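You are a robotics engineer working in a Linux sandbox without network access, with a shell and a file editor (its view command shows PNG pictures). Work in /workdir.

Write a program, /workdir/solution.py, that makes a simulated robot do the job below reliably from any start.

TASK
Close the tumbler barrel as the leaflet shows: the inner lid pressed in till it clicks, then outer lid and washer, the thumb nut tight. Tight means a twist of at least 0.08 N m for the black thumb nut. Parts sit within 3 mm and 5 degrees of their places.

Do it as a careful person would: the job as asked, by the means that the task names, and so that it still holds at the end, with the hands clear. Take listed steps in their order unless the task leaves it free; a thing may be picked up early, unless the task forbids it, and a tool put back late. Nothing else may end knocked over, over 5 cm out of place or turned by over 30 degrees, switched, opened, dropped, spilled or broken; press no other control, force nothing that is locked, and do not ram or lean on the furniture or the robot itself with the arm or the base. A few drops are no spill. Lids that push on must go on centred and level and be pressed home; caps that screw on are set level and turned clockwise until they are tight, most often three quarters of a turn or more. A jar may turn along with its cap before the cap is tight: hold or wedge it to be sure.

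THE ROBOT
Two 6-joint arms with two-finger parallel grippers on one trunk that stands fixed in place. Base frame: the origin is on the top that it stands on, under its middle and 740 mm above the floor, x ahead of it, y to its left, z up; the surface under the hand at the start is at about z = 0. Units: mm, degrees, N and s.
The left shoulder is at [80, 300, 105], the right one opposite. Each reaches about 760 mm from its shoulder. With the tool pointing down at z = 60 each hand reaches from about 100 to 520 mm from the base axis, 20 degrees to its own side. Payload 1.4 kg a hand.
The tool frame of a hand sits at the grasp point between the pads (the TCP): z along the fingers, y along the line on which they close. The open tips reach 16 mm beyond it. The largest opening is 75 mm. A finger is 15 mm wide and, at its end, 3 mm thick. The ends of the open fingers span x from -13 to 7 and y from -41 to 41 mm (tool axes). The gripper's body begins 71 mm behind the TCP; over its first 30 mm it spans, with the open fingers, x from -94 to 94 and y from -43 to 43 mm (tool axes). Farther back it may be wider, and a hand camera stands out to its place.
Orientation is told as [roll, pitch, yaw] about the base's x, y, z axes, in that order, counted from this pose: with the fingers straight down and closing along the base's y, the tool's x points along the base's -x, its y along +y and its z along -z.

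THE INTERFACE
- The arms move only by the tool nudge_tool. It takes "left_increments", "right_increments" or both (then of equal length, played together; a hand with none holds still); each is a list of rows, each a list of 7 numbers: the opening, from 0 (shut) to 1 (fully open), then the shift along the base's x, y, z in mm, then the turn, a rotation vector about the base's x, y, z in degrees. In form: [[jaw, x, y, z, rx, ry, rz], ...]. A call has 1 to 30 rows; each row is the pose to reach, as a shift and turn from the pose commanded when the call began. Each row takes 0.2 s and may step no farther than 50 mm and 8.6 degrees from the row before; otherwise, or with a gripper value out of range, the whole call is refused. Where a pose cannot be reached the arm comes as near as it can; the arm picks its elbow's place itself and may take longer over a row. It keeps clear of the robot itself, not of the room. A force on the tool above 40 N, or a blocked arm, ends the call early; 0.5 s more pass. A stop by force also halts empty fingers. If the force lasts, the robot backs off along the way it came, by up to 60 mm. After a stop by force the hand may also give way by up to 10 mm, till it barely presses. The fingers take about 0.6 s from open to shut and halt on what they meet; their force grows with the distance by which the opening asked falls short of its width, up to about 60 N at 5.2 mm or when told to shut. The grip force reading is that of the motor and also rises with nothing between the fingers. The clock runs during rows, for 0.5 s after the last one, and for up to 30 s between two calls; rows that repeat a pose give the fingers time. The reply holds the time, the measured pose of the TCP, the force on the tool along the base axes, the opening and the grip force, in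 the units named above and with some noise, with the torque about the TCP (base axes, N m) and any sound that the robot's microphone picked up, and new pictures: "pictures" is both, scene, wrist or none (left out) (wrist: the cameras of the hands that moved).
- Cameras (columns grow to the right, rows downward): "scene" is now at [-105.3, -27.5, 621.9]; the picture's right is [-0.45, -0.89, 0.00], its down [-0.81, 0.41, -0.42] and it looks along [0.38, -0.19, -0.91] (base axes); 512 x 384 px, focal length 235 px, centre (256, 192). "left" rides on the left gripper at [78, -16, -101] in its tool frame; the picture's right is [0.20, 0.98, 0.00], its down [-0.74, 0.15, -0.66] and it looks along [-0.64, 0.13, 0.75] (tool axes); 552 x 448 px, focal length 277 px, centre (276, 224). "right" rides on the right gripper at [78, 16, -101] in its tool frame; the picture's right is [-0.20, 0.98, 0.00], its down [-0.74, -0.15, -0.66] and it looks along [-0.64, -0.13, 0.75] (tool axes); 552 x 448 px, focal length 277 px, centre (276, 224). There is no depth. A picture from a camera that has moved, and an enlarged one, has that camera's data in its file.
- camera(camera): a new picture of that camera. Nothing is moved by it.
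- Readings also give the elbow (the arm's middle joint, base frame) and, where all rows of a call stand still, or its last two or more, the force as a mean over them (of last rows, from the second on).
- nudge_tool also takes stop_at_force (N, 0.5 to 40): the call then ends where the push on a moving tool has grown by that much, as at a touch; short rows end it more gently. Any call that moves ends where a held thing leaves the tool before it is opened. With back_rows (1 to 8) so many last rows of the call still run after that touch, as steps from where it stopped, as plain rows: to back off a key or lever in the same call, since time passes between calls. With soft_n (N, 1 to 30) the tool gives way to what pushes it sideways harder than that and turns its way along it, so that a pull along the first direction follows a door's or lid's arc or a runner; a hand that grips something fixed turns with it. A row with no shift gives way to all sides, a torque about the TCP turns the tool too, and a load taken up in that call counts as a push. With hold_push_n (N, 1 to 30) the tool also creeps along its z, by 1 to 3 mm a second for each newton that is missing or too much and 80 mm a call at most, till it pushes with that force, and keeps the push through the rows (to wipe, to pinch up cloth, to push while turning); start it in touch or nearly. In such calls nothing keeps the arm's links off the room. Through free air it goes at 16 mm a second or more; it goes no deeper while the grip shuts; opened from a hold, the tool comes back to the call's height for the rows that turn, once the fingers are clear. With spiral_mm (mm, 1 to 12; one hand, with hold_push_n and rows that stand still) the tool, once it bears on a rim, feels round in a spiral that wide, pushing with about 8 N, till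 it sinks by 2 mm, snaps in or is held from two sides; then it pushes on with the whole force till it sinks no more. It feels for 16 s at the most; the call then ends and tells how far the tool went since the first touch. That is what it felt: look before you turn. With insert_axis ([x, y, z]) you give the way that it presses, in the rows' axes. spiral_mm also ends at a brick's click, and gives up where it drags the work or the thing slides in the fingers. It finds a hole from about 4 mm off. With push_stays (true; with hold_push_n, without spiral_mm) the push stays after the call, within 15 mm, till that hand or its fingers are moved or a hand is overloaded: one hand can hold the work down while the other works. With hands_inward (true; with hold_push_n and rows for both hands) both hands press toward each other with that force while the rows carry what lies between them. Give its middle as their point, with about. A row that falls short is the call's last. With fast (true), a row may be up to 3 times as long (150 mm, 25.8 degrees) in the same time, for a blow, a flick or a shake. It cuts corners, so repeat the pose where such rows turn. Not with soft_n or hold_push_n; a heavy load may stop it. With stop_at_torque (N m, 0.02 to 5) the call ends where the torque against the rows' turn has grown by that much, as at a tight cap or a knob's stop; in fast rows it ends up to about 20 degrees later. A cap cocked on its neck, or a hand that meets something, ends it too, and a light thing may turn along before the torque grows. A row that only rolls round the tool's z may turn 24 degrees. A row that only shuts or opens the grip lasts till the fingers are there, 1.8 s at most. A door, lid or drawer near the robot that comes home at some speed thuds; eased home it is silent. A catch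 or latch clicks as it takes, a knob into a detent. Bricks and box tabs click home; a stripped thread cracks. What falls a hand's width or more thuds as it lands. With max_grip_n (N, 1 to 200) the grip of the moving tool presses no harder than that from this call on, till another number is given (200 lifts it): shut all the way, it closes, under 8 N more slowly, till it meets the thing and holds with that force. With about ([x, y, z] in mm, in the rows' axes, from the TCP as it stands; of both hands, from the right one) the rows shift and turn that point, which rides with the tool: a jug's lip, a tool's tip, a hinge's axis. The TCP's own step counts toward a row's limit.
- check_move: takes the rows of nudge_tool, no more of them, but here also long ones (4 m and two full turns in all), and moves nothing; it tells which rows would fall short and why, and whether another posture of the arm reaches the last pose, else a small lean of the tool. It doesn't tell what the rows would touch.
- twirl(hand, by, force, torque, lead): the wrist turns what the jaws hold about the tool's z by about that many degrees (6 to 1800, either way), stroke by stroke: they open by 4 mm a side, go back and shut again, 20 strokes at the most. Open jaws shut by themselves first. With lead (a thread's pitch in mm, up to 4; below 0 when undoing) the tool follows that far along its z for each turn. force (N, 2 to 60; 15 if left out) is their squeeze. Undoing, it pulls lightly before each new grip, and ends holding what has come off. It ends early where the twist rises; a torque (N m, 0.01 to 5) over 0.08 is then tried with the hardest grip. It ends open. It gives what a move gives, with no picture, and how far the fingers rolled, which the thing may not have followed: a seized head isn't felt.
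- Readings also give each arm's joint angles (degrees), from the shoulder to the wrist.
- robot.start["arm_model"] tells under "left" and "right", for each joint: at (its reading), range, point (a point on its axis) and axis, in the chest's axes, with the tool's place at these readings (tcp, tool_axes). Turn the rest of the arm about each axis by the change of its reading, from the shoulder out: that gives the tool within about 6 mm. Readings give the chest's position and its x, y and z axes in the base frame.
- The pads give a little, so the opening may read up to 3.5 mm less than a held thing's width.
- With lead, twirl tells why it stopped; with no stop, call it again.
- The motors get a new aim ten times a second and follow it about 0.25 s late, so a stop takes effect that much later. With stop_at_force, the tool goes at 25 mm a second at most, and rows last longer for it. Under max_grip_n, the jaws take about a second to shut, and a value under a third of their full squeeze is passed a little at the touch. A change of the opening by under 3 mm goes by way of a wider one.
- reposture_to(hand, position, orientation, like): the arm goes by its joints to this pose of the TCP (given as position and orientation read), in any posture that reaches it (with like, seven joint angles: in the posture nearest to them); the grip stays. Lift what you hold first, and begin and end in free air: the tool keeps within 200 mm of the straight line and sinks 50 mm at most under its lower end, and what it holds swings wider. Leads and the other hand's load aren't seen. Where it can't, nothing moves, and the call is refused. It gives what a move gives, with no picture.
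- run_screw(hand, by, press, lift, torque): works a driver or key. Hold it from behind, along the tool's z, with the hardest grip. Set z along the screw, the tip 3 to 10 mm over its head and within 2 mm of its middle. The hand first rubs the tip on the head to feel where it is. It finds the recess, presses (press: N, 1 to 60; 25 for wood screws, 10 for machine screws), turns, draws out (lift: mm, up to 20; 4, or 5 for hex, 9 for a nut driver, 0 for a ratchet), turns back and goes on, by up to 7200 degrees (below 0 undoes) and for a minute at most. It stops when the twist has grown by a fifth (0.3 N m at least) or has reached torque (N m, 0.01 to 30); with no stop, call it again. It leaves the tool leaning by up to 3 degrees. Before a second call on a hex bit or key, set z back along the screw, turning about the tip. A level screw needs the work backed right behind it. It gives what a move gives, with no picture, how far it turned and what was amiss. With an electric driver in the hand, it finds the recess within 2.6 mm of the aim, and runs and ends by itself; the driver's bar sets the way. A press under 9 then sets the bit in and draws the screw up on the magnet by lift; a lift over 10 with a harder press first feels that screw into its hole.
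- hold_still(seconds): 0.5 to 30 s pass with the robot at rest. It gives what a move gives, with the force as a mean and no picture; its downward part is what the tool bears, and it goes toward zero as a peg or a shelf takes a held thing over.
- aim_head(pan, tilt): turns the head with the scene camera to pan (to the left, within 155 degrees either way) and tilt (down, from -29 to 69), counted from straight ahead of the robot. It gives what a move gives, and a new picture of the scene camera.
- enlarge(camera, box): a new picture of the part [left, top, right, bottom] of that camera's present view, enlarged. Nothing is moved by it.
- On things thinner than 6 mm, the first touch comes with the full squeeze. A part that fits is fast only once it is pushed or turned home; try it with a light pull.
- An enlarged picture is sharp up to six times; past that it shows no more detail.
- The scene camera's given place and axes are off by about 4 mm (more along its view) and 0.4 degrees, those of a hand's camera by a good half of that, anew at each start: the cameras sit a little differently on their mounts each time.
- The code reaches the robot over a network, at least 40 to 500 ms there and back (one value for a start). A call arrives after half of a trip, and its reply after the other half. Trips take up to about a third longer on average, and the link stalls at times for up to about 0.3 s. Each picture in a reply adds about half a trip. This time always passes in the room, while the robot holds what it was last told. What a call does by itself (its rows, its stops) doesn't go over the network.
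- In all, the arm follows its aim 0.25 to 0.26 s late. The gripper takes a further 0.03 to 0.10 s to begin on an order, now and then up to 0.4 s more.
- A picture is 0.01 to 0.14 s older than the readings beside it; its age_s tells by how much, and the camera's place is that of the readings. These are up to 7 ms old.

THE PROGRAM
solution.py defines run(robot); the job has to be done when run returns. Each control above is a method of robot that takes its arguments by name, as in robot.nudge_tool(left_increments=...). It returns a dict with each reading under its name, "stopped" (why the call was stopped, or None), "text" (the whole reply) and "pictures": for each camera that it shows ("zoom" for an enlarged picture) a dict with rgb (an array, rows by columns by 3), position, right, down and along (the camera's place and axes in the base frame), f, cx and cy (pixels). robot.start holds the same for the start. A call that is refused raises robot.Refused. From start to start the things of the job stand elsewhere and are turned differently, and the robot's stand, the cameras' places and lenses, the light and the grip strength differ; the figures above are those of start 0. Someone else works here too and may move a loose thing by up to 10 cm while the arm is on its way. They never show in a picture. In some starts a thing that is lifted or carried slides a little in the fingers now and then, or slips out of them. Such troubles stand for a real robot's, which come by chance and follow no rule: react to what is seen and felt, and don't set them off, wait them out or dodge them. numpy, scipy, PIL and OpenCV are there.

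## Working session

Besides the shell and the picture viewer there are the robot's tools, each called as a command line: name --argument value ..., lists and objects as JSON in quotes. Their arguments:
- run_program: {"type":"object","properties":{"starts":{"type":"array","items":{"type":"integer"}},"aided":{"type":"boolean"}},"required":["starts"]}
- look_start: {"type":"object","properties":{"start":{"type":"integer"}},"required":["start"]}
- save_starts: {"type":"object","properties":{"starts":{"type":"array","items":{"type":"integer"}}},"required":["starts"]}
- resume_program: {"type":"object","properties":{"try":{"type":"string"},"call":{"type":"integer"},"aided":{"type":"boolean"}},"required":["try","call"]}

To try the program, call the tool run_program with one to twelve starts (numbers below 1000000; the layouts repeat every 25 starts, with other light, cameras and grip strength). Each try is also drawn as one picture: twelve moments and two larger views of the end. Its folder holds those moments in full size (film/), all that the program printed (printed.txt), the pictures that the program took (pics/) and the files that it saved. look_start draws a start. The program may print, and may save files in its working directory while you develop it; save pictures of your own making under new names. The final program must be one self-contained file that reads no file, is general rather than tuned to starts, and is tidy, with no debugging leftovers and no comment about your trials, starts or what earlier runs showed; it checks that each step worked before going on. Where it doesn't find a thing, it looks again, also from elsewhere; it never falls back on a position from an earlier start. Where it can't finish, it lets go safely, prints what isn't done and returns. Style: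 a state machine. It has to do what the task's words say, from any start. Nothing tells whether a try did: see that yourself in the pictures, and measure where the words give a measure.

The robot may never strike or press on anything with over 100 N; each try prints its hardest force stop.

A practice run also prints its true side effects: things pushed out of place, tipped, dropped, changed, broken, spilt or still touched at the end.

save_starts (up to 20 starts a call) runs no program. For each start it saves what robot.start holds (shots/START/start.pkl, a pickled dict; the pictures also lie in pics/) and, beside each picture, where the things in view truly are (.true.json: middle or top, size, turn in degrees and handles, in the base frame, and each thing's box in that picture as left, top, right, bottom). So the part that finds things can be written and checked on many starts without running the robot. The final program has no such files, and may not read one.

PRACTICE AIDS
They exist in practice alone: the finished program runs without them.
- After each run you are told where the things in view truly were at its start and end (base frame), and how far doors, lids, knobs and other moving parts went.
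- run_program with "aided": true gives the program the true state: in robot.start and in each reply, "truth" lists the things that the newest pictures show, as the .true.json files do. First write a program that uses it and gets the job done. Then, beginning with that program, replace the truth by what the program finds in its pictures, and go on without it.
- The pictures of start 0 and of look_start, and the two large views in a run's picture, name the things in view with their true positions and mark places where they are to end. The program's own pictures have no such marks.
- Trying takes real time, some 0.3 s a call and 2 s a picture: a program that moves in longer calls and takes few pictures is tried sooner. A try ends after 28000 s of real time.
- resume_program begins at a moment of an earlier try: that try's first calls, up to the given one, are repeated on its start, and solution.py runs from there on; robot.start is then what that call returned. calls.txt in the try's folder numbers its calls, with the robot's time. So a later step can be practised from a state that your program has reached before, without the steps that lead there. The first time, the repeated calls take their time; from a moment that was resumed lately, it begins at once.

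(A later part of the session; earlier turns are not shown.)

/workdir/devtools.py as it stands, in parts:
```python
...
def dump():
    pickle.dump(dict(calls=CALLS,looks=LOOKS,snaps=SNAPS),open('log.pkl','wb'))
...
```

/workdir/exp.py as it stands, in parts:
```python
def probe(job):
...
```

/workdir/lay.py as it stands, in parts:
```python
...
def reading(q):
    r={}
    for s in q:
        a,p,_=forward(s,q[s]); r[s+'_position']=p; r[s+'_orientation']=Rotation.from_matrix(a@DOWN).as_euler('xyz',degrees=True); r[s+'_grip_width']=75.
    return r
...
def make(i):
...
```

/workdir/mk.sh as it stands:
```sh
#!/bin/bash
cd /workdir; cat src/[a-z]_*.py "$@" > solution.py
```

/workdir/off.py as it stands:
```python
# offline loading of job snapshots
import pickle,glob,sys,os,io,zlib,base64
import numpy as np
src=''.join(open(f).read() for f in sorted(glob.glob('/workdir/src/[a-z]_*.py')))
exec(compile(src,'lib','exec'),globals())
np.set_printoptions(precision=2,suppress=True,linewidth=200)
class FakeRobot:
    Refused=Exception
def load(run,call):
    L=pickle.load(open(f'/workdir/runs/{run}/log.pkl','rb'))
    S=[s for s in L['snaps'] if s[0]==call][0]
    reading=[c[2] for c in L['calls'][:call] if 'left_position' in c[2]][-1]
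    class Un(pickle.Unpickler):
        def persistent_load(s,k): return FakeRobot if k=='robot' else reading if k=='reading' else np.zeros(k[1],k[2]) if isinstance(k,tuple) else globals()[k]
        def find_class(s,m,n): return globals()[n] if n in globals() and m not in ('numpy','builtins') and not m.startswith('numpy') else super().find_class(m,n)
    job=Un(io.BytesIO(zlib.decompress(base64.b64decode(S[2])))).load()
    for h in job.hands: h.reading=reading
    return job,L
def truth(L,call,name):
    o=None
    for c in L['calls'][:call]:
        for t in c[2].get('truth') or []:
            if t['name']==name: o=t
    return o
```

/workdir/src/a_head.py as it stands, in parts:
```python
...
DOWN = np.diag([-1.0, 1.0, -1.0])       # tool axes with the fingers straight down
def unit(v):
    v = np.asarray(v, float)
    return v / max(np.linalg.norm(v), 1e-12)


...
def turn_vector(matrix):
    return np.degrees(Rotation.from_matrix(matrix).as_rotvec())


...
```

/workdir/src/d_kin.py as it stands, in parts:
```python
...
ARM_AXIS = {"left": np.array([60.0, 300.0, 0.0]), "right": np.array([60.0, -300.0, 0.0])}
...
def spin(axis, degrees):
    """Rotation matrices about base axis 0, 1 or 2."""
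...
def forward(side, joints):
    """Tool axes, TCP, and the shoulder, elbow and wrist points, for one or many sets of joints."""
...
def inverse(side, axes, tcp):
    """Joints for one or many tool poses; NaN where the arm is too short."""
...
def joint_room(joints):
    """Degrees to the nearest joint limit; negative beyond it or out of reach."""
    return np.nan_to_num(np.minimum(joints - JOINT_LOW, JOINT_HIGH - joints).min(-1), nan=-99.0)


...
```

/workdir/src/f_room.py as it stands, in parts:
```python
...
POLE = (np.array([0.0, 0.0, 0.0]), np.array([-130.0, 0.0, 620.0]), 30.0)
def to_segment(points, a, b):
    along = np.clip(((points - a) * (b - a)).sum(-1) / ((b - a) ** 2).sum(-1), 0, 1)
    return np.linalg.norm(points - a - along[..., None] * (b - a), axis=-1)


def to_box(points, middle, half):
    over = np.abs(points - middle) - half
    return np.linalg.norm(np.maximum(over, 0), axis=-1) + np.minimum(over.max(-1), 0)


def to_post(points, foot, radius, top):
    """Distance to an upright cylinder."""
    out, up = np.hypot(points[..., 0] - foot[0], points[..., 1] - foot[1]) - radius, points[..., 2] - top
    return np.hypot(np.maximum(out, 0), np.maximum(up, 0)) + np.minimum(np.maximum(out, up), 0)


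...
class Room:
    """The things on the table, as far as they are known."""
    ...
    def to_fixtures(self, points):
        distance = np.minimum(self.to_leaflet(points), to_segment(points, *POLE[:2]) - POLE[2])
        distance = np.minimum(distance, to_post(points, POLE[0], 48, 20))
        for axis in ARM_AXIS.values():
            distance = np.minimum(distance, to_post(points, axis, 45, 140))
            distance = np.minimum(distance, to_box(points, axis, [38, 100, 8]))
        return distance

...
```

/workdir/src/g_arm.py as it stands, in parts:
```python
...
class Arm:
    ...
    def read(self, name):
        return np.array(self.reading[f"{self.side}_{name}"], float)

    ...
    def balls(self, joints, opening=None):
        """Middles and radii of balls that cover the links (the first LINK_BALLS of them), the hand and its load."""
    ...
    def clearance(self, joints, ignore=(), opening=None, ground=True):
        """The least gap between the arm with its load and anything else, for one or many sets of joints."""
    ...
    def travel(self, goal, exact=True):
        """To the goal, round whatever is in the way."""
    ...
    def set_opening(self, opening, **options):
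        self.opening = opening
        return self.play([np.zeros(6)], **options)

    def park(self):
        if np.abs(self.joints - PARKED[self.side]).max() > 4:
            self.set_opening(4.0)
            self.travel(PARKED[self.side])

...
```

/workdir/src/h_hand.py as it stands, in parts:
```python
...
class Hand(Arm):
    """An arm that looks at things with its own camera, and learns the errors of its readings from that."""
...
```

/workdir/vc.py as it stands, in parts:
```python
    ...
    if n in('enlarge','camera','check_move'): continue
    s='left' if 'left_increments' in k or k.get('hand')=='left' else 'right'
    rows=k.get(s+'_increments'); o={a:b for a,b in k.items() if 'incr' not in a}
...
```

```bash
cd /workdir && cat > t2.py <<'E'
from off import *
import collections,re
L=pickle.load(open('runs/018_start70/log.pkl','rb'))
for k in (186,187,225,226):
    c=L['calls'][k]; print(k,c[0],np.array(c[1]['left_increments'][-1]),{a:b for a,b in c[2].items() if a not in('truth','text') and not a.startswith('right') and not a.startswith('chest')})
print(L['calls'][187][2]['text'][:900])
keys=collections.Counter(); ex={}
for f in glob.glob('runs/01[58]_*/log.pkl'):
    for i,c in enumerate(pickle.load(open(f,'rb'))['calls']):
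        for l in c[2].get('text','').split('\n'):
            k=re.sub(r'[-\d.]+','#',l)[:70]
            keys[k]+=1; ex.setdefault(k,(f,i,l[:250]))
for k,n in keys.items():
    if not re.match(r'(left|right)_|chest|t:|head',k): print(n,ex[k])
E
python3 t2.py | cut -c1-420 | head -60
```

```text
186 nudge_tool [ 0.63 -0.81 -0.76 -7.07 -0.62  0.12  0.45] {'stopped': None, 't': 222.6, 'left_position': [57.1, 72.0, 36.6], 'left_orientation': [-2.5, -2.9, -64.8], 'left_ft_force': [0.0, -1.2, 0.4], 'left_ft_torque': [0.04, 0.0, -0.05], 'left_grip_width': 47.1, 'left_gripper_force': 0.0, 'left_joint angles': [85.8, -0.5, 0.0, 125.2, 51.7, 88.7, 20.9], 'left_elbow': [61.0, 282.0, 369.1], 'left hand out of reach, ap
187 nudge_tool [ 0.63 -0.81 -0.76 -7.07 -0.62  0.12  0.45] {'stopped': None, 't': 223.3, 'left_position': [57.1, 72.0, 36.6], 'left_orientation': [-2.5, -2.8, -64.8], 'left_ft_force': [0.4, -0.9, -0.2], 'left_ft_torque': [0.04, 0.02, 0.02], 'left_grip_width': 47.1, 'left_gripper_force': 0.1, 'left_joint angles': [85.8, -0.5, 0.0, 125.2, 51.7, 88.7, 20.9], 'left_elbow': [61.0, 282.0, 369.1], 'left hand out of reach, a
225 nudge_tool [ 0.63  0.84  0.21 -3.37 -0.2   0.03  0.05] {'stopped': None, 't': 259.0, 'left_position': [56.3, 70.9, 31.8], 'left_orientation': [-2.9, -3.2, -58.3], 'left_ft_force': [0.1, -0.4, 0.4], 'left_ft_torque': [0.03, 0.03, -0.01], 'left_grip_width': 47.1, 'left_gripper_force': 0.0, 'left_joint angles': [85.1, -0.8, 0.0, 126.7, 49.9, 88.9, 26.8], 'left_elbow': [61.3, 284.0, 369.0], 'left hand out of reach, a
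226 nudge_tool [ 0.63  0.92  0.21 -3.37 -0.2   0.03  0.05] {'stopped': None, 't': 260.0, 'left_position': [57.4, 70.0, 29.4], 'left_orientation': [-3.0, -3.5, -58.2], 'left_ft_force': [0.5, 0.9, 1.2], 'left_ft_torque': [-0.01, -0.01, 0.0], 'left_grip_width': 47.1, 'left_gripper_force': 0.1, 'left_joint angles': [85.0, -0.8, 0.0, 127.2, 49.1, 88.9, 26.7], 'left_elbow': [61.3, 284.0, 369.0], "left joints allow a turn a
t: 223.3
left_position: [57.1, 72.0, 36.6]
left_orientation: [-2.5, -2.8, -64.8]
left_ft_force: [0.4, -0.9, -0.2]
left_ft_torque: [0.04, 0.02, 0.02]
left_grip_width: 47.1
left_gripper_force: 0.1
left_joint angles: [85.8, -0.5, 0.0, 125.2, 51.7, 88.7, 20.9]
left_elbow: [61.0, 282.0, 369.1]
left hand out of reach, approached as far as the arm can: row 1 (row 1: the arm would meet the robot's body; short by 7.0 mm and 1.0 degrees)
right_position: [265.8, -333.8, 306.0]
right_orientation: [-28.3, -21.6, 55.3]
right_ft_force: [0.0, 0.5, -0.1]
right_ft_torque: [0.04, -0.01, -0.03]
right_grip_width: 3.4
right_gripper_force: 0.0
right_joint angles: [0.1, -24.9, 0.0, 84.9, 84.9, 90.3, -49.8]
right_elbow: [-30.9, -300.0, 345.1]
left joints allow a turn about the tool's z of: [0.0, -80.0]
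chest position: [0.1, -0.0, 105.0]
chest axes: [[1.0, 0.0, 0.0], [0.0, 1.0, 0.0], [0.0, 0.0, 1.0]]
head pan, ti
2220 ('runs/015_start55/log.pkl', 0, "left joints allow a turn about the tool's z of: [120.0, -120.0]")
3831 ('runs/015_start55/log.pkl', 2, "right joints allow a turn about the tool's z of: [120.0, -120.0]")
2842 ('runs/015_start55/log.pkl', 5, '2.84 times; it has an f, cx and cy of its own')
23 ('runs/015_start55/log.pkl', 55, 'heard: snap')
22 ('runs/015_start55/log.pkl', 303, 'stopped in row 23 (right hand): the torque grew by the amount asked; the commanded pose is now the measured one')
16 ('runs/018_start63/log.pkl', 36, "right hand out of reach, approached as far as the arm can: row 4 (row 4: the arm would meet the robot's body; short by 15.0 mm and 5.0 degrees)")
11 ('runs/018_start73/log.pkl', 349, 'stopped in row 2 (left hand): the torque grew by the amount asked; the commanded pose is now the measured one')
3 ('runs/015_start40/log.pkl', 91, 'stopped in row 4 (right hand): the held thing left the tool; the commanded pose is now the measured one')
196 ('runs/015_start47/log.pkl', 155, 'taken')
1 ('runs/015_start54/log.pkl', 120, 'stopped in row 9 (left hand): the held thing left the tool; the commanded pose is now the measured one')
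28 ('runs/018_start70/log.pkl', 185, "left hand out of reach, approached as far as the arm can: row 1 (row 1: the arm would meet the robot's body; short by 9.0 mm and 1.0 degrees)")
```

```bash
cd /workdir && cat > probe.py <<'E'

import pickle
def run(robot):
    room=Room(); rng=np.random.default_rng(1); out=[]
    for side in ('left','right'):
        h=Hand(robot,side,room); h.errors[:]=0; sg=1 if side=='left' else -1
        h.set_opening(47.)
        h.travel(inverse(side,DOWN,np.array([230,sg*270.,330.])))
        n=0
        while n<110:
            a=rng.uniform(-30,100); r=rng.uniform(40,130); z=rng.choice([25,25,60,120,200])
            tcp=np.array([r*np.cos(np.radians(a))-z*0.2,sg*r*np.sin(np.radians(a)),z])
            axes=spin(2,rng.uniform(-180,180))@spin(1,rng.normal(0,10))@spin(0,rng.normal(0,7))@DOWN
            way=unit([np.cos(np.radians(a)),sg*np.sin(np.radians(a)),0])
            ps=tcp+np.linspace(110,0,23)[:,None]*way
            js=inverse(side,axes[None].repeat(23,0),ps)
            if joint_room(js).min()<3: continue
            c=h.clearance(js,ground=False)
            if c[0]<30 or c[-1]>5: continue
            mid=[forward(side,h.joints+(js[0]-h.joints)*t)[:2] for t in (0.25,0.5,0.75)]
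            poses=mid+[(axes,p) for p in ps]
            a0,p0=h.read_pose
            rows=[[47/75,*map(float,p-p0),*map(float,turn_vector(x@a0.T))] for x,p in poses]
            try: t=robot.check_move(**{side+'_increments':rows})['text']
            except robot.Refused as e: t='REF '+str(e)
            out.append((side,axes,ps,t)); n+=1
        h.park()
    pickle.dump(out,open('probe.pkl','wb'))
    print(out[0][3][:1200])
E
./mk.sh probe.py
```

```text
(no output)
```

run_program --starts '[0]'

```text
start 0: the program crashed; ended at 5 s after 2 calls; force stops 0; side effects: none; picture: runs/019_start0/film.png
truly, at the start (base frame, mm): tumbler barrel middle [117.0, -50.0, 40.0], turned -1.0 degrees; outer lid middle [349.0, -360.0, 19.0], turned 153.0 degrees; inner lid middle [265.0, -209.0, 31.0], turned -158.0 degrees; black thumb nut middle [30.0, -148.0, 7.0], turned 144.0 degrees; lid board middle [309.0, -268.0, 9.0], turned -39.0 degrees; tumbler barrel leaflet middle [418.0, 5.0, 133.0], turned -55.0 degrees; purple display cloth middle [769.0, -435.0, 16.0], its own corners [[742.0, -444.0, 1.0], [823.0, -519.0, 1.0], [773.0, -512.0, 3.0], [800.0, -359.0, 1.0]], 31% lying open; yellow dusting cloth middle [654.0, -635.0, 21.0], its own corners [[682.0, -577.0, 1.0], [717.0, -674.0, 1.0], [644.0, -680.0, 1.0], [579.0, -561.0, 1.0]], 22% lying open
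truly, at the end (base frame, mm): tumbler barrel middle [117.0, -50.0, 40.0], turned -1.0 degrees; outer lid middle [349.0, -360.0, 19.0], turned 153.0 degrees; inner lid middle [265.0, -209.0, 31.0], turned -158.0 degrees; black thumb nut middle [30.0, -148.0, 7.0], turned 144.0 degrees; lid board middle [309.0, -268.0, 9.0], turned -39.0 degrees; tumbler barrel leaflet middle [418.0, 5.0, 133.0], turned -55.0 degrees; purple display cloth middle [769.0, -435.0, 16.0], its own corners [[742.0, -444.0, 1.0], [823.0, -519.0, 1.0], [773.0, -512.0, 3.0], [800.0, -359.0, 1.0]], 31% lying open; yellow dusting cloth middle [654.0, -635.0, 21.0], its own corners [[682.0, -577.0, 1.0], [717.0, -674.0, 1.0], [644.0, -680.0, 1.0], [579.0, -561.0, 1.0]], 22% lying open
Traceback (most recent call last):
  File "solution.py", line 1877, in run
    h.travel(inverse(side,DOWN,np.array([230,sg*270.,330.])))
    ~~~~~~~~^^^^^^^^^^^^^^^^^^^^^^^^^^^^^^^^^^^^^^^^^^^^^^^^^
  File "solution.py", line 938, in travel
    raise Trouble(f"the {self.side} arm fell short")
<run_path>.Trouble: the left arm fell short
```

```bash
cd /workdir && sed -i 's/h.travel(inverse(side,DOWN,np.array(\[230,sg\*270.,330.\])))/h.travel(inverse(side,DOWN,np.array([270,sg*300.,150.])))/' probe.py && ./mk.sh probe.py && python3 -c "
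from off import *
print(inverse('left',DOWN,np.array([270,300.,150.])))"
```

```text
[  0.    -3.76 102.54  81.21  -0.     0.  ]
```

run_program --starts '[0]'

```text
start 0: the program ran to its end; ended at 120 s after 228 calls; force stops 0; side effects: none; picture: runs/020_start0/film.png
truly, at the start (base frame, mm): tumbler barrel middle [117.0, -50.0, 40.0], turned -1.0 degrees; outer lid middle [349.0, -360.0, 19.0], turned 153.0 degrees; inner lid middle [265.0, -209.0, 31.0], turned -158.0 degrees; black thumb nut middle [30.0, -148.0, 7.0], turned 144.0 degrees; lid board middle [309.0, -268.0, 9.0], turned -39.0 degrees; tumbler barrel leaflet middle [418.0, 5.0, 133.0], turned -55.0 degrees; purple display cloth middle [769.0, -435.0, 16.0], its own corners [[742.0, -444.0, 1.0], [823.0, -519.0, 1.0], [773.0, -512.0, 3.0], [800.0, -359.0, 1.0]], 31% lying open; yellow dusting cloth middle [654.0, -635.0, 21.0], its own corners [[682.0, -577.0, 1.0], [717.0, -674.0, 1.0], [644.0, -680.0, 1.0], [579.0, -561.0, 1.0]], 22% lying open
truly, at the end (base frame, mm): tumbler barrel middle [117.0, -50.0, 40.0], turned -1.0 degrees; outer lid middle [349.0, -360.0, 19.0], turned 153.0 degrees; inner lid middle [265.0, -209.0, 31.0], turned -158.0 degrees; black thumb nut middle [30.0, -148.0, 7.0], turned 144.0 degrees; lid board middle [309.0, -268.0, 9.0], turned -39.0 degrees; tumbler barrel leaflet middle [418.0, 5.0, 133.0], turned -55.0 degrees
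left hand would fall short: row 23, 24, 25, 26 (row 23: the arm would meet the robot's body; short by 7.0 mm and 0.0 degrees; no clear posture reaches the last pose from here)
```

```bash
cd /workdir && cat > t3.py <<'E'
from off import *
import re
from lay import make
out=pickle.load(open('runs/020_start0/probe.pkl','rb'))
job=make(0); room=job.room; room.parts={}; room.leaflet=None
D=[]
for side,axes,ps,t in out:
    m=re.search(r"\(row (\d+): ([^;]*); short by ([\d.]+) mm and ([\d.]+)",t)
    h=[h for h in job.hands if h.side==side][0]; h.errors[:]=0; h.opening=47; h.reading[side+'_grip_width']=47
    if not m: D.append((side,axes,ps[-1],0)); continue
    if 'body' not in m[2] or int(m[1])<5: print('?',t[:200]); continue
    k=int(m[1])-4; way=unit(ps[0]-ps[-1])
    D.append((side,axes,ps[k]+way*float(m[3]),1,k,float(m[3]),float(m[4])))
pickle.dump(D,open('probe2.pkl','wb'))
print(len(D),sum(d[3] for d in D))
rows=[]
for d in D:
    side,axes,p=d[:3]; h=[h for h in job.hands if h.side==side][0]
    j=inverse(side,axes,p); pts,r=h.balls(j)
    g=room.to_fixtures(pts)-r; g[:3]=99; k=g.argmin()
    rows.append((d[3],round(g[k]),k-10,pts[k].round(0).tolist(),p.round(0).tolist(),d[5:]))
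for r in sorted(rows,key=lambda r:(r[0],r[2],r[3][2]))[::3]: print(*r)
E
python3 t3.py
```

```text
? left hand would fall short: row 4, 5, 6, 7, 8, 9, 10, 11, 12, 13, 14, 15, 16, 17, 18, 19, 20, 21, 22, 23, 24, 25, 26 (row 4: joint 6 at its end (1 is at the shoulder); short by 41.0 mm and 116.0 degre
? left hand would fall short: row 4, 5, 6, 7, 8, 9, 10, 11, 12, 13, 14, 15, 16, 17, 18, 19, 20, 21, 22, 23, 24, 25, 26 (row 4: joint 6 at its end (1 is at the shoulder); short by 27.0 mm and 95.0 degree
? left hand would fall short: row 4, 5, 6, 7, 8, 9, 10, 11, 12, 13, 14, 15, 16, 17, 18, 19, 20, 21, 22, 23, 24, 25, 26 (row 4: joint 6 at its end (1 is at the shoulder); short by 26.0 mm and 107.0 degre
? left hand would fall short: row 4, 22, 23, 24, 25, 26 (row 4: the arm would meet the robot's body; short by 7.0 mm and 1.0 degrees; no clear posture reaches the last pose from here)
? left hand would fall short: row 4, 5, 6, 7, 8, 9, 10, 11, 12, 13, 14, 15, 16, 17, 18, 19, 20, 21, 22, 23, 24, 25, 26 (row 4: joint 6 at its end (1 is at the shoulder); short by 29.0 mm and 107.0 degre
? left hand would fall short: row 4, 5, 6, 7, 8, 9, 10, 11, 12, 13, 14, 15, 16, 17, 18, 19, 20, 21, 22, 23, 24, 25, 26 (row 4: joint 6 at its end (1 is at the shoulder); short by 48.0 mm and 114.0 degre
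? left hand would fall short: row 4, 5, 6, 7, 8, 9, 10, 11, 12, 13, 14, 15, 16, 17, 18, 19, 20, 21, 22, 23, 24, 25, 26 (row 4: joint 6 at its end (1 is at the shoulder); short by 19.0 mm and 107.0 degre
? right hand would fall short: row 4, 5, 6, 7, 8, 9, 10, 11, 12, 13, 14, 15, 16, 17, 18, 19, 20, 21, 22, 23, 24, 25, 26 (row 4: joint 6 at its end (1 is at the shoulder); short by 27.0 mm and 103.0 degr
? right hand would fall short: row 4, 19, 20, 21, 22, 23, 24, 25, 26 (row 4: the arm would meet the robot's body; short by 28.0 mm and 3.0 degrees; no clear posture reaches the last pose from here; it d
? right hand would fall short: row 4, 5, 6, 7, 8, 9, 10, 11, 12, 13, 14, 15, 16, 17, 18, 19, 20, 21, 22, 23, 24, 25, 26 (row 4: joint 6 at its end (1 is at the shoulder); short by 49.0 mm and 109.0 degr
? right hand would fall short: row 4, 5, 6, 7, 8, 9, 10, 11, 12, 13, 14, 15, 16, 17, 18, 19, 20, 21, 22, 23, 24, 25, 26 (row 4: the arm would meet the robot's body; short by 57.0 mm and 19.0 degrees; no
? right hand would fall short: row 4, 5, 6, 7, 8, 9, 10, 11, 12, 13, 14, 15, 16, 17, 18, 19, 20, 21, 22, 23, 24, 25, 26 (row 4: joint 6 at its end (1 is at the shoulder); short by 26.0 mm and 105.0 degr
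? right hand would fall short: row 4, 5, 6, 7, 8, 9, 10, 11, 12, 13, 14, 15, 16, 17, 18, 19, 20, 21, 22, 23, 24, 25, 26 (row 4: joint 6 at its end (1 is at the shoulder); short by 24.0 mm and 107.0 degr
207 184
0 -12 3 [2.0, 18.0, 165.0] [50.0, 27.0, 120.0] ()
0 -13 4 [-3.0, 15.0, 188.0] [49.0, 4.0, 120.0] ()
0 -13 12 [-11.0, 26.0, 193.0] [-7.0, 73.0, 120.0] ()
0 -8 13 [-13.0, 1.0, 267.0] [52.0, 48.0, 200.0] ()
0 -2 22 [-4.0, 44.0, 128.0] [69.0, 0.0, 25.0] ()
0 4 22 [24.0, 2.0, 157.0] [113.0, -18.0, 60.0] ()
0 3 22 [-10.0, -43.0, 207.0] [89.0, -63.0, 120.0] ()
0 -9 22 [-9.0, -21.0, 221.0] [69.0, 20.0, 120.0] ()
1 26 0 [57.0, -22.0, 48.0] [66.0, -45.0, 60.0] (6.0, 0.0)
1 9 1 [63.0, 16.0, 28.0] [89.0, -0.0, 25.0] (5.0, 0.0)
1 11 1 [65.0, 9.0, 31.0] [82.0, -15.0, 25.0] (3.0, 0.0)
1 10 1 [52.0, 38.0, 32.0] [81.0, 38.0, 25.0] (7.0, 0.0)
1 30 1 [-9.0, 194.0, 34.0] [-30.0, 175.0, 25.0] (5.0, 0.0)
1 21 3 [36.0, 45.0, 108.0] [76.0, 24.0, 60.0] (7.0, 0.0)
1 7 3 [16.0, -44.0, 118.0] [23.0, -77.0, 60.0] (5.0, 0.0)
1 10 4 [24.0, 48.0, 80.0] [91.0, 48.0, 25.0] (8.0, 0.0)
1 17 5 [48.0, -21.0, 83.0] [121.0, -68.0, 25.0] (4.0, 0.0)
1 19 5 [47.0, 24.0, 90.0] [129.0, 18.0, 25.0] (6.0, 0.0)
1 26 5 [57.0, 14.0, 94.0] [133.0, 31.0, 25.0] (6.0, 0.0)
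1 18 5 [21.0, -55.0, 97.0] [95.0, -70.0, 25.0] (8.0, 0.0)
1 17 5 [39.0, -29.0, 105.0] [87.0, -76.0, 25.0] (4.0, 0.0)
1 16 5 [38.0, -27.0, 112.0] [83.0, -63.0, 25.0] (8.0, 0.0)
1 11 5 [34.0, -18.0, 123.0] [103.0, -64.0, 60.0] (6.0, 0.0)
1 3 5 [4.0, 43.0, 132.0] [79.0, 31.0, 60.0] (7.0, 0.0)
1 15 5 [-36.0, 65.0, 179.0] [38.0, 109.0, 120.0] (3.0, 0.0)
1 2 5 [12.0, -11.0, 190.0] [89.0, -15.0, 120.0] (7.0, 0.0)
1 -4 5 [-22.0, -41.0, 204.0] [21.0, -86.0, 120.0] (6.0, 0.0)
1 26 7 [58.0, 19.0, 110.0] [118.0, 62.0, 25.0] (6.0, 0.0)
1 21 7 [-38.0, -77.0, 150.0] [-25.0, -142.0, 60.0] (5.0, 0.0)
1 4 8 [45.0, -35.0, 16.0] [61.0, -15.0, 25.0] (5.0, 0.0)
1 9 8 [62.0, -9.0, 18.0] [73.0, 15.0, 25.0] (4.0, 0.0)
1 11 9 [59.0, -31.0, 30.0] [87.0, -21.0, 25.0] (4.0, 0.0)
1 11 9 [62.0, -19.0, 32.0] [88.0, -6.0, 25.0] (8.0, 0.0)
1 8 9 [60.0, -0.0, 34.0] [89.0, -5.0, 25.0] (5.0, 0.0)
1 3 11 [36.0, -2.0, 100.0] [80.0, 26.0, 60.0] (4.0, 0.0)
1 4 11 [25.0, 31.0, 110.0] [58.0, 59.0, 60.0] (7.0, 0.0)
1 -14 11 [-24.0, -36.0, 169.0] [-9.0, -79.0, 120.0] (6.0, 0.0)
1 -16 11 [-8.0, 23.0, 174.0] [17.0, 53.0, 120.0] (4.0, 0.0)
1 11 12 [44.0, 13.0, 90.0] [90.0, 47.0, 25.0] (4.0, 0.0)
1 -12 12 [3.0, 13.0, 173.0] [3.0, 82.0, 120.0] (5.0, 0.0)
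1 22 13 [71.0, -4.0, 55.0] [158.0, 45.0, 25.0] (4.0, 0.0)
1 13 13 [39.0, -28.0, 84.0] [125.0, -22.0, 25.0] (7.0, 0.0)
1 22 13 [36.0, 46.0, 93.0] [91.0, 104.0, 25.0] (8.0, 0.0)
1 0 13 [-1.0, -46.0, 97.0] [60.0, -90.0, 25.0] (7.0, 0.0)
1 18 13 [26.0, 50.0, 102.0] [87.0, 86.0, 25.0] (7.0, 0.0)
1 12 13 [40.0, 3.0, 112.0] [116.0, 52.0, 60.0] (7.0, 0.0)
1 5 13 [23.0, -27.0, 123.0] [105.0, -13.0, 60.0] (7.0, 0.0)
1 -3 13 [20.0, -7.0, 132.0] [88.0, 26.0, 60.0] (4.0, 0.0)
1 6 13 [-70.0, -47.0, 182.0] [-29.0, -120.0, 120.0] (3.0, 0.0)
1 2 13 [14.0, -2.0, 188.0] [93.0, 8.0, 120.0] (4.0, 0.0)
1 -11 13 [-1.0, 6.0, 193.0] [39.0, 69.0, 120.0] (5.0, 0.0)
1 22 15 [52.0, 29.0, 102.0] [130.0, 52.0, 25.0] (3.0, 0.0)
1 8 15 [25.0, 34.0, 146.0] [95.0, 50.0, 60.0] (4.0, 0.0)
1 23 19 [44.0, 11.0, 142.0] [113.0, -2.0, 25.0] (6.0, 0.0)
1 -8 19 [-9.0, -21.0, 217.0] [58.0, -90.0, 120.0] (9.0, 0.0)
1 10 22 [32.0, -32.0, 102.0] [138.0, -9.0, 25.0] (5.0, 0.0)
1 2 22 [26.0, -22.0, 111.0] [114.0, -74.0, 25.0] (5.0, 0.0)
1 5 22 [31.0, 15.0, 117.0] [127.0, 8.0, 25.0] (5.0, 0.0)
1 5 22 [31.0, 14.0, 119.0] [120.0, 46.0, 25.0] (6.0, 0.0)
1 1 22 [-2.0, -46.0, 121.0] [70.0, 13.0, 25.0] (5.0, 0.0)
1 5 22 [30.0, 2.0, 125.0] [108.0, -39.0, 25.0] (7.0, 0.0)
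1 -2 22 [18.0, -19.0, 130.0] [99.0, -6.0, 25.0] (7.0, 0.0)
1 -2 22 [15.0, 25.0, 133.0] [78.0, 72.0, 25.0] (7.0, 0.0)
1 -8 22 [-18.0, 42.0, 141.0] [57.0, -34.0, 60.0] (4.0, 0.0)
1 1 22 [21.0, 14.0, 144.0] [121.0, 44.0, 60.0] (4.0, 0.0)
1 0 22 [-62.0, -42.0, 157.0] [23.0, -74.0, 60.0] (6.0, 0.0)
1 -1 22 [17.0, -1.0, 161.0] [92.0, 44.0, 60.0] (3.0, 0.0)
1 14 22 [25.0, -27.0, 169.0] [71.0, 34.0, 60.0] (5.0, 0.0)
1 -13 22 [-50.0, 38.0, 229.0] [18.0, 73.0, 120.0] (8.0, 0.0)
```

```bash
cd /workdir && cat > t4.py <<'E'
from off import *
from lay import make
D=pickle.load(open('probe2.pkl','rb'))
job=make(0); B=[];Y=[]
for d in D:
    side,axes,p=d[:3]; h=[h for h in job.hands if h.side==side][0]; h.errors[:]=0; h.opening=47; h.reading[side+'_grip_width']=47
    pts,r=h.balls(inverse(side,axes,p)); B.append(pts[3:]); Y.append(d[3]); r=r[3:]
B=np.array(B);Y=np.array(Y,bool)
def gap(x,kind):
    if kind=='post': d=to_post(B,[x[2],0],x[0],x[1])
    elif kind=='box': d=to_box(B,[x[2],0,0],[x[0],x[3],x[1]])
    else: d=to_segment(B,np.array([x[2],0,0]),np.array([x[3],0,x[1]]))-x[0]
    d=np.minimum(d,to_segment(B,*POLE[:2])-x[4])
    return (d-r).min(1)
for kind,x0 in (('post',[45,130,0,0,20]),('box',[40,130,0,40,20]),('cap',[45,110,0,0,20])):
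    def res(x):
        g=gap(x,kind); return np.where(Y,g,np.minimum(g,0))
    f=least_squares(res,x0,loss='soft_l1',f_scale=4); g=gap(f.x,kind)
    print(kind,f.x,np.percentile(g[Y],[0,5,25,50,75,90,95,100]),np.percentile(g[~Y],[0,25,50]))
    if kind=='post':
        d=np.minimum(to_post(B,[f.x[2],0],f.x[0],f.x[1]),to_segment(B,*POLE[:2])-f.x[4])-r; k=d.argmin(1)-7
        for kk in sorted(set(k)): print(kk,g[Y&(k==kk)].round(0)[:16])
E
python3 t4.py; awk '/== pick INNER/{f=1} f' runs/018_start63/log.txt | cut -c1-170 | head -22
```

```text
post [-59.29 127.71  73.57   0.    36.66] [-25.76 -18.9   -7.56   1.87  10.35  16.34  18.74  29.7 ] [-29.39 -17.54 -11.45]
1 [20.]
2 [25.]
3 [  6.   2.  -9.  14.   7.  13.   9.   0. -10.  20.   6.  10.  19.  13.  14.  15.]
4 [-19.  -2.   4.]
5 [-11.  -9.   1.   8.  12.  13.  -1.  18.  17.  14.  10. -12.   4.  11.  10.   5.]
7 [ 0. -2. 19.  8. -8. 14.]
9 [23.]
11 [ -2. -19.  16.  16.   7.   4.  13.   7.   6.  15.   1.   9. -22.  10.  14.  -3.]
12 [  0.   9. -17.   6.  14. -18.   7. -21.   4.]
13 [  6.  -5. -10. -18.   6.   6.   6. -12.   0. -13.  15.  -2.   4.   9.  11.  13.]
15 [17. 15.  3.  2.]
18 [-6.]
19 [ 19.  17.  10.  -4. -15.   5.]
21 [-15.]
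22 [-22. -15.  -7.  -3.  15. -11.  16. -17.  -7.  -0.  -9. -15.   2. -15.  -1.  -5.]
box [ 173.48   97.28 -144.33   28.67   25.05] [-14.88  -9.77  -4.36   0.6    5.56  11.03  14.54  36.65] [-17.78  -5.93   0.16]
cap [  4.5   68.83 129.17  70.24  29.44] [-19.54 -13.69  -4.92   0.53   8.63  14.69  18.45  36.91] [-22.17 -10.32  -4.23]
[17] == pick INNER right t=49
[20]  look 3 INNER foot [-0.77  1.63 78.  ] off [-1.32 -0.38  0.25] tilt 0.2 sup 0.92 seen 0.99 at [ 229.17 -139.96    8.95]
[22]  look 4 INNER foot [ 0.13 -0.01 38.07] off [ 0.15  0.71 -0.12] tilt 0.2 sup 0.85 seen 0.88 at [ 228.5  -139.82    9.01]
[29] lowered, left 0.1 tcp [ 228.81 -139.67   32.28] roll -0 F [ 0.3 -0.5  0. ] M [-0.01  0.05 -0.01] w 38.1
[33]  look 5 INNER foot [ 0.04 -0.   22.65] off [-0.45 -0.   -0.46] tilt 0.2 sup 0.87 seen 0.79 at [ 229.76 -139.1    44.04]
[33] == carry INNER right t=67
[35]  look 6 INNER foot [ 0.02 -0.01 22.71] off [-0.02 -0.01  0.06] tilt 0.0 sup 0.75 seen 0.79 at [ -40.49 -157.51  137.84]
[36]  look 7 BARREL foot [ 26.73 -49.47 156.74] off [-1.91 -0.69 -0.21] tilt 0.4 sup 0.95 seen 0.76 at [   6.98 -157.32    0.46]
[37] TROUBLE the right arm fell short
[37] == recover INNER right t=76
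[38] == set_aside INNER right t=77
[40]  look 8 INNER foot [ 0.06  0.   22.64] off [ 0.03  0.01 -0.07] tilt 0.0 sup 0.87 seen 0.79 at [ 228.51 -140.11   37.9 ]
[48] lowered, left 7.6 tcp [ 229.5  -139.38   31.42] roll 1 F [2.2 1.2 5.1] M [-0.03  0.09 -0.02] w 16.7
[52] == choose INNER right t=96
[52] tilt 0 aside None err [-0.05 -0.46 -0.09  1.27 -0.84 -3.03 -1.83 -4.75 -8.03  0.8 ]
[52] == pick INNER right t=96
[55]  look 9 INNER foot [ 0.89  2.92 78.93] off [0.93 2.22 0.28] tilt 0.3 sup 0.92 seen 0.99 at [ 227.28 -138.52    8.72]
[57]  look 10 INNER foot [-0.36  0.98 39.57] off [-0.95 -0.26 -0.01] tilt 0.3 sup 0.85 seen 0.88 at [ 227.31 -137.28    9.04]
[60] lowered, left -0.4 tcp [ 226.64 -137.29   31.66] roll 0 F [-0.1 -0.9  0.9] M [ 0.01 -0.06  0.03] w 37.6
[64]  look 11 INNER foot [-0.01 -0.   22.61] off [0.02 0.47 0.02] tilt 0.4 sup 0.87 seen 0.79 at [ 227.87 -137.63   43.34]
[64] == carry INNER right t=109
[66]  look 12 INNER foot [-0.08 -0.03 22.72] off [-0.07 -0.02  0.11] tilt 0.0 sup 0.74 seen 0.79 at [  42.52 -123.17  113.53]
```

```bash
cd /workdir && cat >> t4.py <<'E'
print('---')
low=np.array([d[2][2]<130 for d in D])
for R,H,P in ((40,130,30),(45,130,30),(48,130,30),(50,110,30),(50,100,32),(55,100,30),(45,150,28),(52,125,28)):
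    d=np.minimum(to_post(B,[0,0],R,H),to_segment(B,*POLE[:2])-P); g=(d-r).min(1)
    print(R,H,P,np.percentile(g[Y&low],[0,5,25,50,75,90,95,99]),np.percentile(g[Y&~low],[0,50,100]))
for f in sorted(glob.glob('runs/01[58]_*/log.pkl')):
    L=pickle.load(open(f,'rb'))
    for i,c in enumerate(L['calls']):
        t=c[2].get('text','')
        if "robot's body" in t:
            side='left' if 'left hand out' in t else 'right'; h=[h for h in job.hands if h.side==side][0]; h.reading=c[2]; h.opening=1
            pts,rr=h.balls(h.joints); g=(np.minimum(to_post(pts,[0,0],48,130),to_segment(pts,*POLE[:2])-30)-rr)[3:]
            g2=(to_box(pts,ARM_AXIS[side],[38,100,8])-rr)[3:]; g3=(to_post(pts,ARM_AXIS[side],45,140)-rr)[10:]
            st=[s[1] for s in L['snaps'] if s[0]<=i][-1]
            if 'start70' not in f or i<200: print(f[5:17],i,st,h.read('position'),g.min().round(0),g.argmin()-7,g2.min().round(0),g3.min().round(0),t.split('can: ')[1].split('\n')[0].replace("the arm would meet the robot's body",'')[:90])
E
python3 t4.py | sed -n '/---/,$p'
```

```text
---
40 130 30 [-30.08 -26.6  -16.84  -9.94  -3.67   0.68   5.92  17.25] [-16.57  -9.42  -5.19]
45 130 30 [-32.43 -30.42 -19.92 -13.92  -7.14  -1.04   2.63  15.3 ] [-16.57  -9.42  -5.19]
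48 130 30 [-35.43 -32.2  -22.72 -16.07  -8.85  -1.64   1.91  15.3 ] [-16.57  -9.42  -5.19]
50 110 30 [-31.57 -23.61 -17.57 -12.29  -5.71  -0.51   2.38  15.42] [-16.57  -9.42  -5.19]
50 100 32 [-25.93 -21.59 -15.46 -10.63  -3.46   2.21   4.67  15.14] [-18.57 -11.42  -7.19]
55 100 30 [-30.93 -26.33 -18.99 -13.23  -3.06   1.55   4.86  15.3 ] [-16.57  -9.42  -5.19]
45 150 28 [-39.78 -34.36 -26.42 -15.05  -7.7   -1.89   3.9   14.34] [-14.57  -7.42  -3.19]
52 125 28 [-38.38 -32.52 -23.17 -18.05 -11.33  -1.9    2.52  14.09] [-14.57  -7.42  -3.19]
015_start44/ 77 set_aside [ 118.7 -101.    34.1] 52.0 5 44.0 24.0 row 3 (row 3: ; short by 3.0 mm and 0.0 degrees)
015_start44/ 78 set_aside [ 118.6 -101.1   33.5] 52.0 5 44.0 24.0 row 1 (row 1: ; short by 4.0 mm and 0.0 degrees)
015_start44/ 79 set_aside [ 118.6 -101.2   33.5] 52.0 5 44.0 24.0 row 1 (row 1: ; short by 4.0 mm and 0.0 degrees)
015_start44/ 80 set_aside [ 118.6 -101.2   33.4] 52.0 5 44.0 24.0 row 1 (row 1: ; short by 4.0 mm and 0.0 degrees)
015_start44/ 81 set_aside [ 118.6 -101.2   33.4] 52.0 5 44.0 24.0 row 1 (row 1: ; short by 4.0 mm and 0.0 degrees)
015_start44/ 82 set_aside [ 118.6 -101.2   33.4] 52.0 5 44.0 24.0 row 1 (row 1: ; short by 4.0 mm and 0.0 degrees)
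015_start44/ 83 set_aside [ 118.6 -101.2   33.4] 52.0 5 44.0 24.0 row 1 (row 1: ; short by 4.0 mm and 0.0 degrees)
015_start44/ 84 set_aside [ 118.6 -101.2   33.3] 52.0 5 43.0 24.0 row 1 (row 1: ; short by 4.0 mm and 0.0 degrees)
015_start44/ 85 set_aside [ 118.6 -101.3   33.3] 52.0 5 43.0 24.0 row 1 (row 1: ; short by 4.0 mm and 0.0 degrees)
015_start45/ 187 sweep [108.6  83.1  58. ] -18.0 5 220.0 248.0 row 16 (row 16: ; short by 11.0 mm and 4.0 degrees)
018_start63/ 36 carry [ -18.9 -147.7  139.9] 23.0 19 131.0 94.0 row 4 (row 4: ; short by 15.0 mm and 5.0 degrees)
018_start63/ 37 recover [ -18.9 -147.8  139.9] 23.0 19 131.0 94.0 row 1 (row 1: ; short by 3.0 mm and 0.0 degrees)
018_start63/ 81 insert [   4.9 -147.1   92.8] 18.0 13 88.0 47.0 row 1 (row 1: ; short by 3.0 mm and 0.0 degrees)
018_start63/ 86 press [   4.8 -147.2   92. ] 17.0 13 87.0 46.0 row 2 (row 2: ; short by 3.0 mm and 1.0 degrees)
018_start63/ 150 carry [  -0.9 -144.7  143.6] 23.0 19 133.0 95.0 row 2 (row 2: ; short by 7.0 mm and 1.0 degrees)
018_start63/ 192 carry [   4.9 -130.4  155.3] 17.0 19 150.0 109.0 row 3 (row 3: ; short by 6.0 mm and 2.0 degrees)
018_start70/ 185 pick [57.1 72.  36.6] -25.0 12 112.0 96.0 row 1 (row 1: ; short by 9.0 mm and 1.0 degrees)
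018_start70/ 186 pick [57.1 72.  36.6] -25.0 12 112.0 96.0 row 1 (row 1: ; short by 6.0 mm and 1.0 degrees)
018_start70/ 187 pick [57.1 72.  36.6] -25.0 12 112.0 96.0 row 1 (row 1: ; short by 7.0 mm and 1.0 degrees)
018_start70/ 194 pick [57.9 69.4 31.6] -20.0 12 109.0 105.0 row 2 (row 2: ; short by 5.0 mm and 0.0 degrees)
018_start70/ 196 pick [57.9 69.5 31.6] -20.0 12 109.0 105.0 row 1 (row 1: ; short by 4.0 mm and 0.0 degrees)
018_start70/ 197 pick [57.9 69.5 31.6] -20.0 12 109.0 105.0 row 1 (row 1: ; short by 4.0 mm and 0.0 degrees)
018_start70/ 198 pick [57.9 69.5 31.6] -20.0 12 109.0 105.0 row 1 (row 1: ; short by 3.0 mm and 0.0 degrees)
018_start70/ 199 pick [57.9 69.5 31.6] -20.0 12 109.0 105.0 row 1 (row 1: ; short by 3.0 mm and 0.0 degrees)
```

```bash
cd /workdir && cat > t5.py <<'E'
from off import *
run,side=sys.argv[1],sys.argv[2]
L=pickle.load(open(f'runs/{run}/log.pkl','rb'))
for k in range(int(sys.argv[3]),int(sys.argv[4])):
    c=L['calls'][k]
    if c[0]=='nudge_tool':
        rows=c[1][side+'_increments']; r=c[2]
        print(k+1,len(rows),np.array(rows[-1]),np.array(r[side+'_position']),np.array(r[side+'_orientation']),np.array(r.get(side+'_mean force',r[side+'_ft_force'])),r[side+'_grip_width'],r.get('stopped') or '',r.get('heard') or '')
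    else: print(k+1,c[0])
E
python3 t5.py 018_start72 right 65 88; cat > t6.py <<'E'
from off import *
import re
for f in sorted(glob.glob('runs/018_*/log.txt')):
    st=None;o=[]
    for l in open(f):
        m=re.search(r'== (\w+) (\w+)',l)
        if m: st=m[1]+m[2][:3]
        m=re.search(r'lowered, left ([-\d.]+) tcp.*F \[(.*?)\]',l)
        if m and st[:4] in('pick','set_'): o.append(f"{st[0]}{st[-3:]} {m[1]}/{m[2].split()[2]}")
    print(f[9:16],*o[:9],sep=' | ')
E
python3 t6.py
```

```text
66 4 [  0.64  -1.7   -6.31 -32.93   0.01   1.58  -0.65] [ 600.2 -115.8   57.4] [  0.4 -32.1  18.8] [5.  2.2 1. ] 47.7  
67 enlarge
68 2 [  0.64  -0.98  -0.1  -10.16   0.05   0.01   0.62] [ 598.9 -115.9   45.3] [  0.3 -32.   18.9] [4.5 1.1 1.1] 47.7  
69 2 [ 0.64  0.25 -0.    1.56  0.13 -0.04  0.45] [ 599.  -115.7   48.4] [  0.4 -32.3  19.4] [ 1.7  1.  -1.1] 47.7  
70 2 [ 0.64  0.17 -0.16 -0.92 -0.01  0.16  0.01] [ 599.1 -116.    48. ] [  0.4 -32.3  19.4] [ 2.   0.9 -0.2] 47.7  
71 2 [ 0.64  0.09  0.06 -2.55 -0.01  0.14  0.01] [ 597.8 -115.4   43.8] [  0.3 -32.   19.4] [-11.   -3.7  -3.7] 47.7  
72 2 [ 0.64  1.   -0.36 -0.77  0.12 -0.04  0.05] [ 599.5 -116.1   46.7] [  0.8 -32.4  19.4] [-3.6 -0.9 -1.3] 47.7  
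73 2 [ 0.64  0.01 -0.   -2.5  -0.    0.   -0.  ] [ 600.7 -117.4   47.2] [  0.7 -32.6  19.4] [ 2.6  0.8 -0.4] 47.7  
74 3 [ 0.64  1.89 -1.64  6.67  0.4  -0.42  0.17] [ 601.6 -118.7   50.5] [  1.1 -32.8  19.1] [-3.6 -0.4 -1.3] 47.7  
75 1 [0. 0. 0. 0. 0. 0. 0.] [ 603.5 -117.9   52.8] [  1.3 -33.4  19.5] [3.5  1.64 1.03] 25.4  
76 4 [ 0.   -0.2  -0.07 34.97 -0.    0.    0.  ] [ 601.4 -118.7   87.9] [  1.2 -33.4  19.5] [-4.6 -1.4 -1.8] 25.4  
77 enlarge
78 2 [ 0.   -1.02  3.47 -3.91 -0.13 -2.63 -0.64] [ 600.2 -117.8   75.2] [ -0.1 -34.1  19.5] [8.1 1.7 0.5] 25.4  
79 enlarge
80 2 [  0.     0.26   2.56 -11.21   0.62  -1.6    0.1 ] [ 600.5 -115.5   64.7] [ -0.2 -36.   19.7] [6.4 2.4 1. ] 25.4  
81 2 [ 0.   -0.02  0.18 -2.54  0.05  0.15 -0.03] [ 599.8 -115.3   62.3] [ -0.3 -36.   19.8] [12.8  4.4  0.8] 25.4  
82 2 [ 0.    0.48  0.03 -2.54  0.1   0.17 -0.06] [ 600.3 -115.1   64.2] [  0.1 -36.1  19.4] [ 0.3  0.  -0.4] 25.4  
83 2 [ 0.    0.01 -0.   -2.5  -0.    0.   -0.  ] [ 601.2 -115.3   64.1] [  0.1 -36.3  19.4] [1.2 0.4 0.4] 25.4  
84 3 [ 0.    0.92 -0.03  6.84  0.31 -0.34 -0.11] [ 601.8 -114.7   65.8] [  0.3 -36.5  19.3] [1.7 1.5 0.3] 25.4  
85 1 [0.56 0.   0.   0.   0.   0.   0.  ] [ 601.6 -114.3   67.4] [  0.2 -36.5  19.4] [-4.28 -1.6  -1.77] 41.5  
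86 5 [ 0.56 -0.22 -0.08 39.98 -0.    0.    0.  ] [ 604.6 -115.4  114.7] [  0.3 -37.8  19.1] [-12.5  -3.9  -5.3] 41.5  
87 2 [ 0.56 -2.58  0.82 -5.86 -0.4   0.96  0.19] [ 601.7 -113.8  107.2] [  0.3 -36.6  19.3] [ 0.5 -0.3  0.4] 41.5  
88 1 [0.64 0.   0.   0.   0.   0.   0.  ] [ 602.  -113.4  105.9] [  0.2 -36.4  19.3] [-2.96 -1.22 -1.22] 47.4  
start43 | pINN -0.3/2. | pOUT 0.1/3.6 | pWAS -0.6/1.1 | pNUT -1.5/0.7
start46 | pINN 0.1/0.6 | pOUT 0.6/2.7 | pOUT 0.9/3.3 | pWAS -1.5/-0.1 | pNUT -0.7/0.7
start49 | pINN 0.2/3.1 | pOUT 0.3/1.1 | pWAS -0.1/0.2 | pNUT -1.2/-0.1
start63 | pINN 0.1/0. | sINN 7.6/5.1 | pINN -0.4/0.9 | pOUT 0.1/0. | pWAS -0.9/1.6 | pNUT -1.1/0.9
start66 | pINN -0.5/0. | pOUT -0.1/2.3 | sOUT 7.4/7. | pOUT -0.5/-1.4 | pWAS -2.8/0.9 | pNUT 0.1/0.3
start67 | pINN -0.3/-0.3 | pOUT 0.2/1.5 | pWAS -0.4/0.4 | pNUT -2.1/-0.1
start69 | pINN -0.3/3. | pOUT 0.5/2.6 | sOUT 7.6/1.1 | pOUT -0.0/1.9 | pWAS -2.1/-1.2 | pNUT -0.4/0.4
start70 | pINN -1.3/0.3 | pOUT -0.4/0.1 | pWAS -0.9/-1.3 | pNUT 4.0/1.2 | sNUT 7.6/7.3 | pNUT 5.7/0.3 | pNUT 3.2/0.4 | sNUT 7.2/7.2 | pNUT 3.9/-0.1
start72 | pINN 0.1/1.2 | pOUT 3.8/-0.4 | sOUT 17.9/0.4
start73 | pINN -0.7/-1.3 | pOUT 0.7/8.2 | pWAS -1.7/1.1 | pNUT 1.2/6.7
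start76 | pINN -0.9/-0.1 | pOUT 0.8/5.1 | pWAS 0.0/-0.5 | pNUT 0.1/0.2
start79 | pINN -1.0/1.4 | pOUT -0.1/4. | sOUT 7.2/4.1 | pOUT -0.1/1. | pWAS -2.0/0.3 | pNUT -0.0/1.
```

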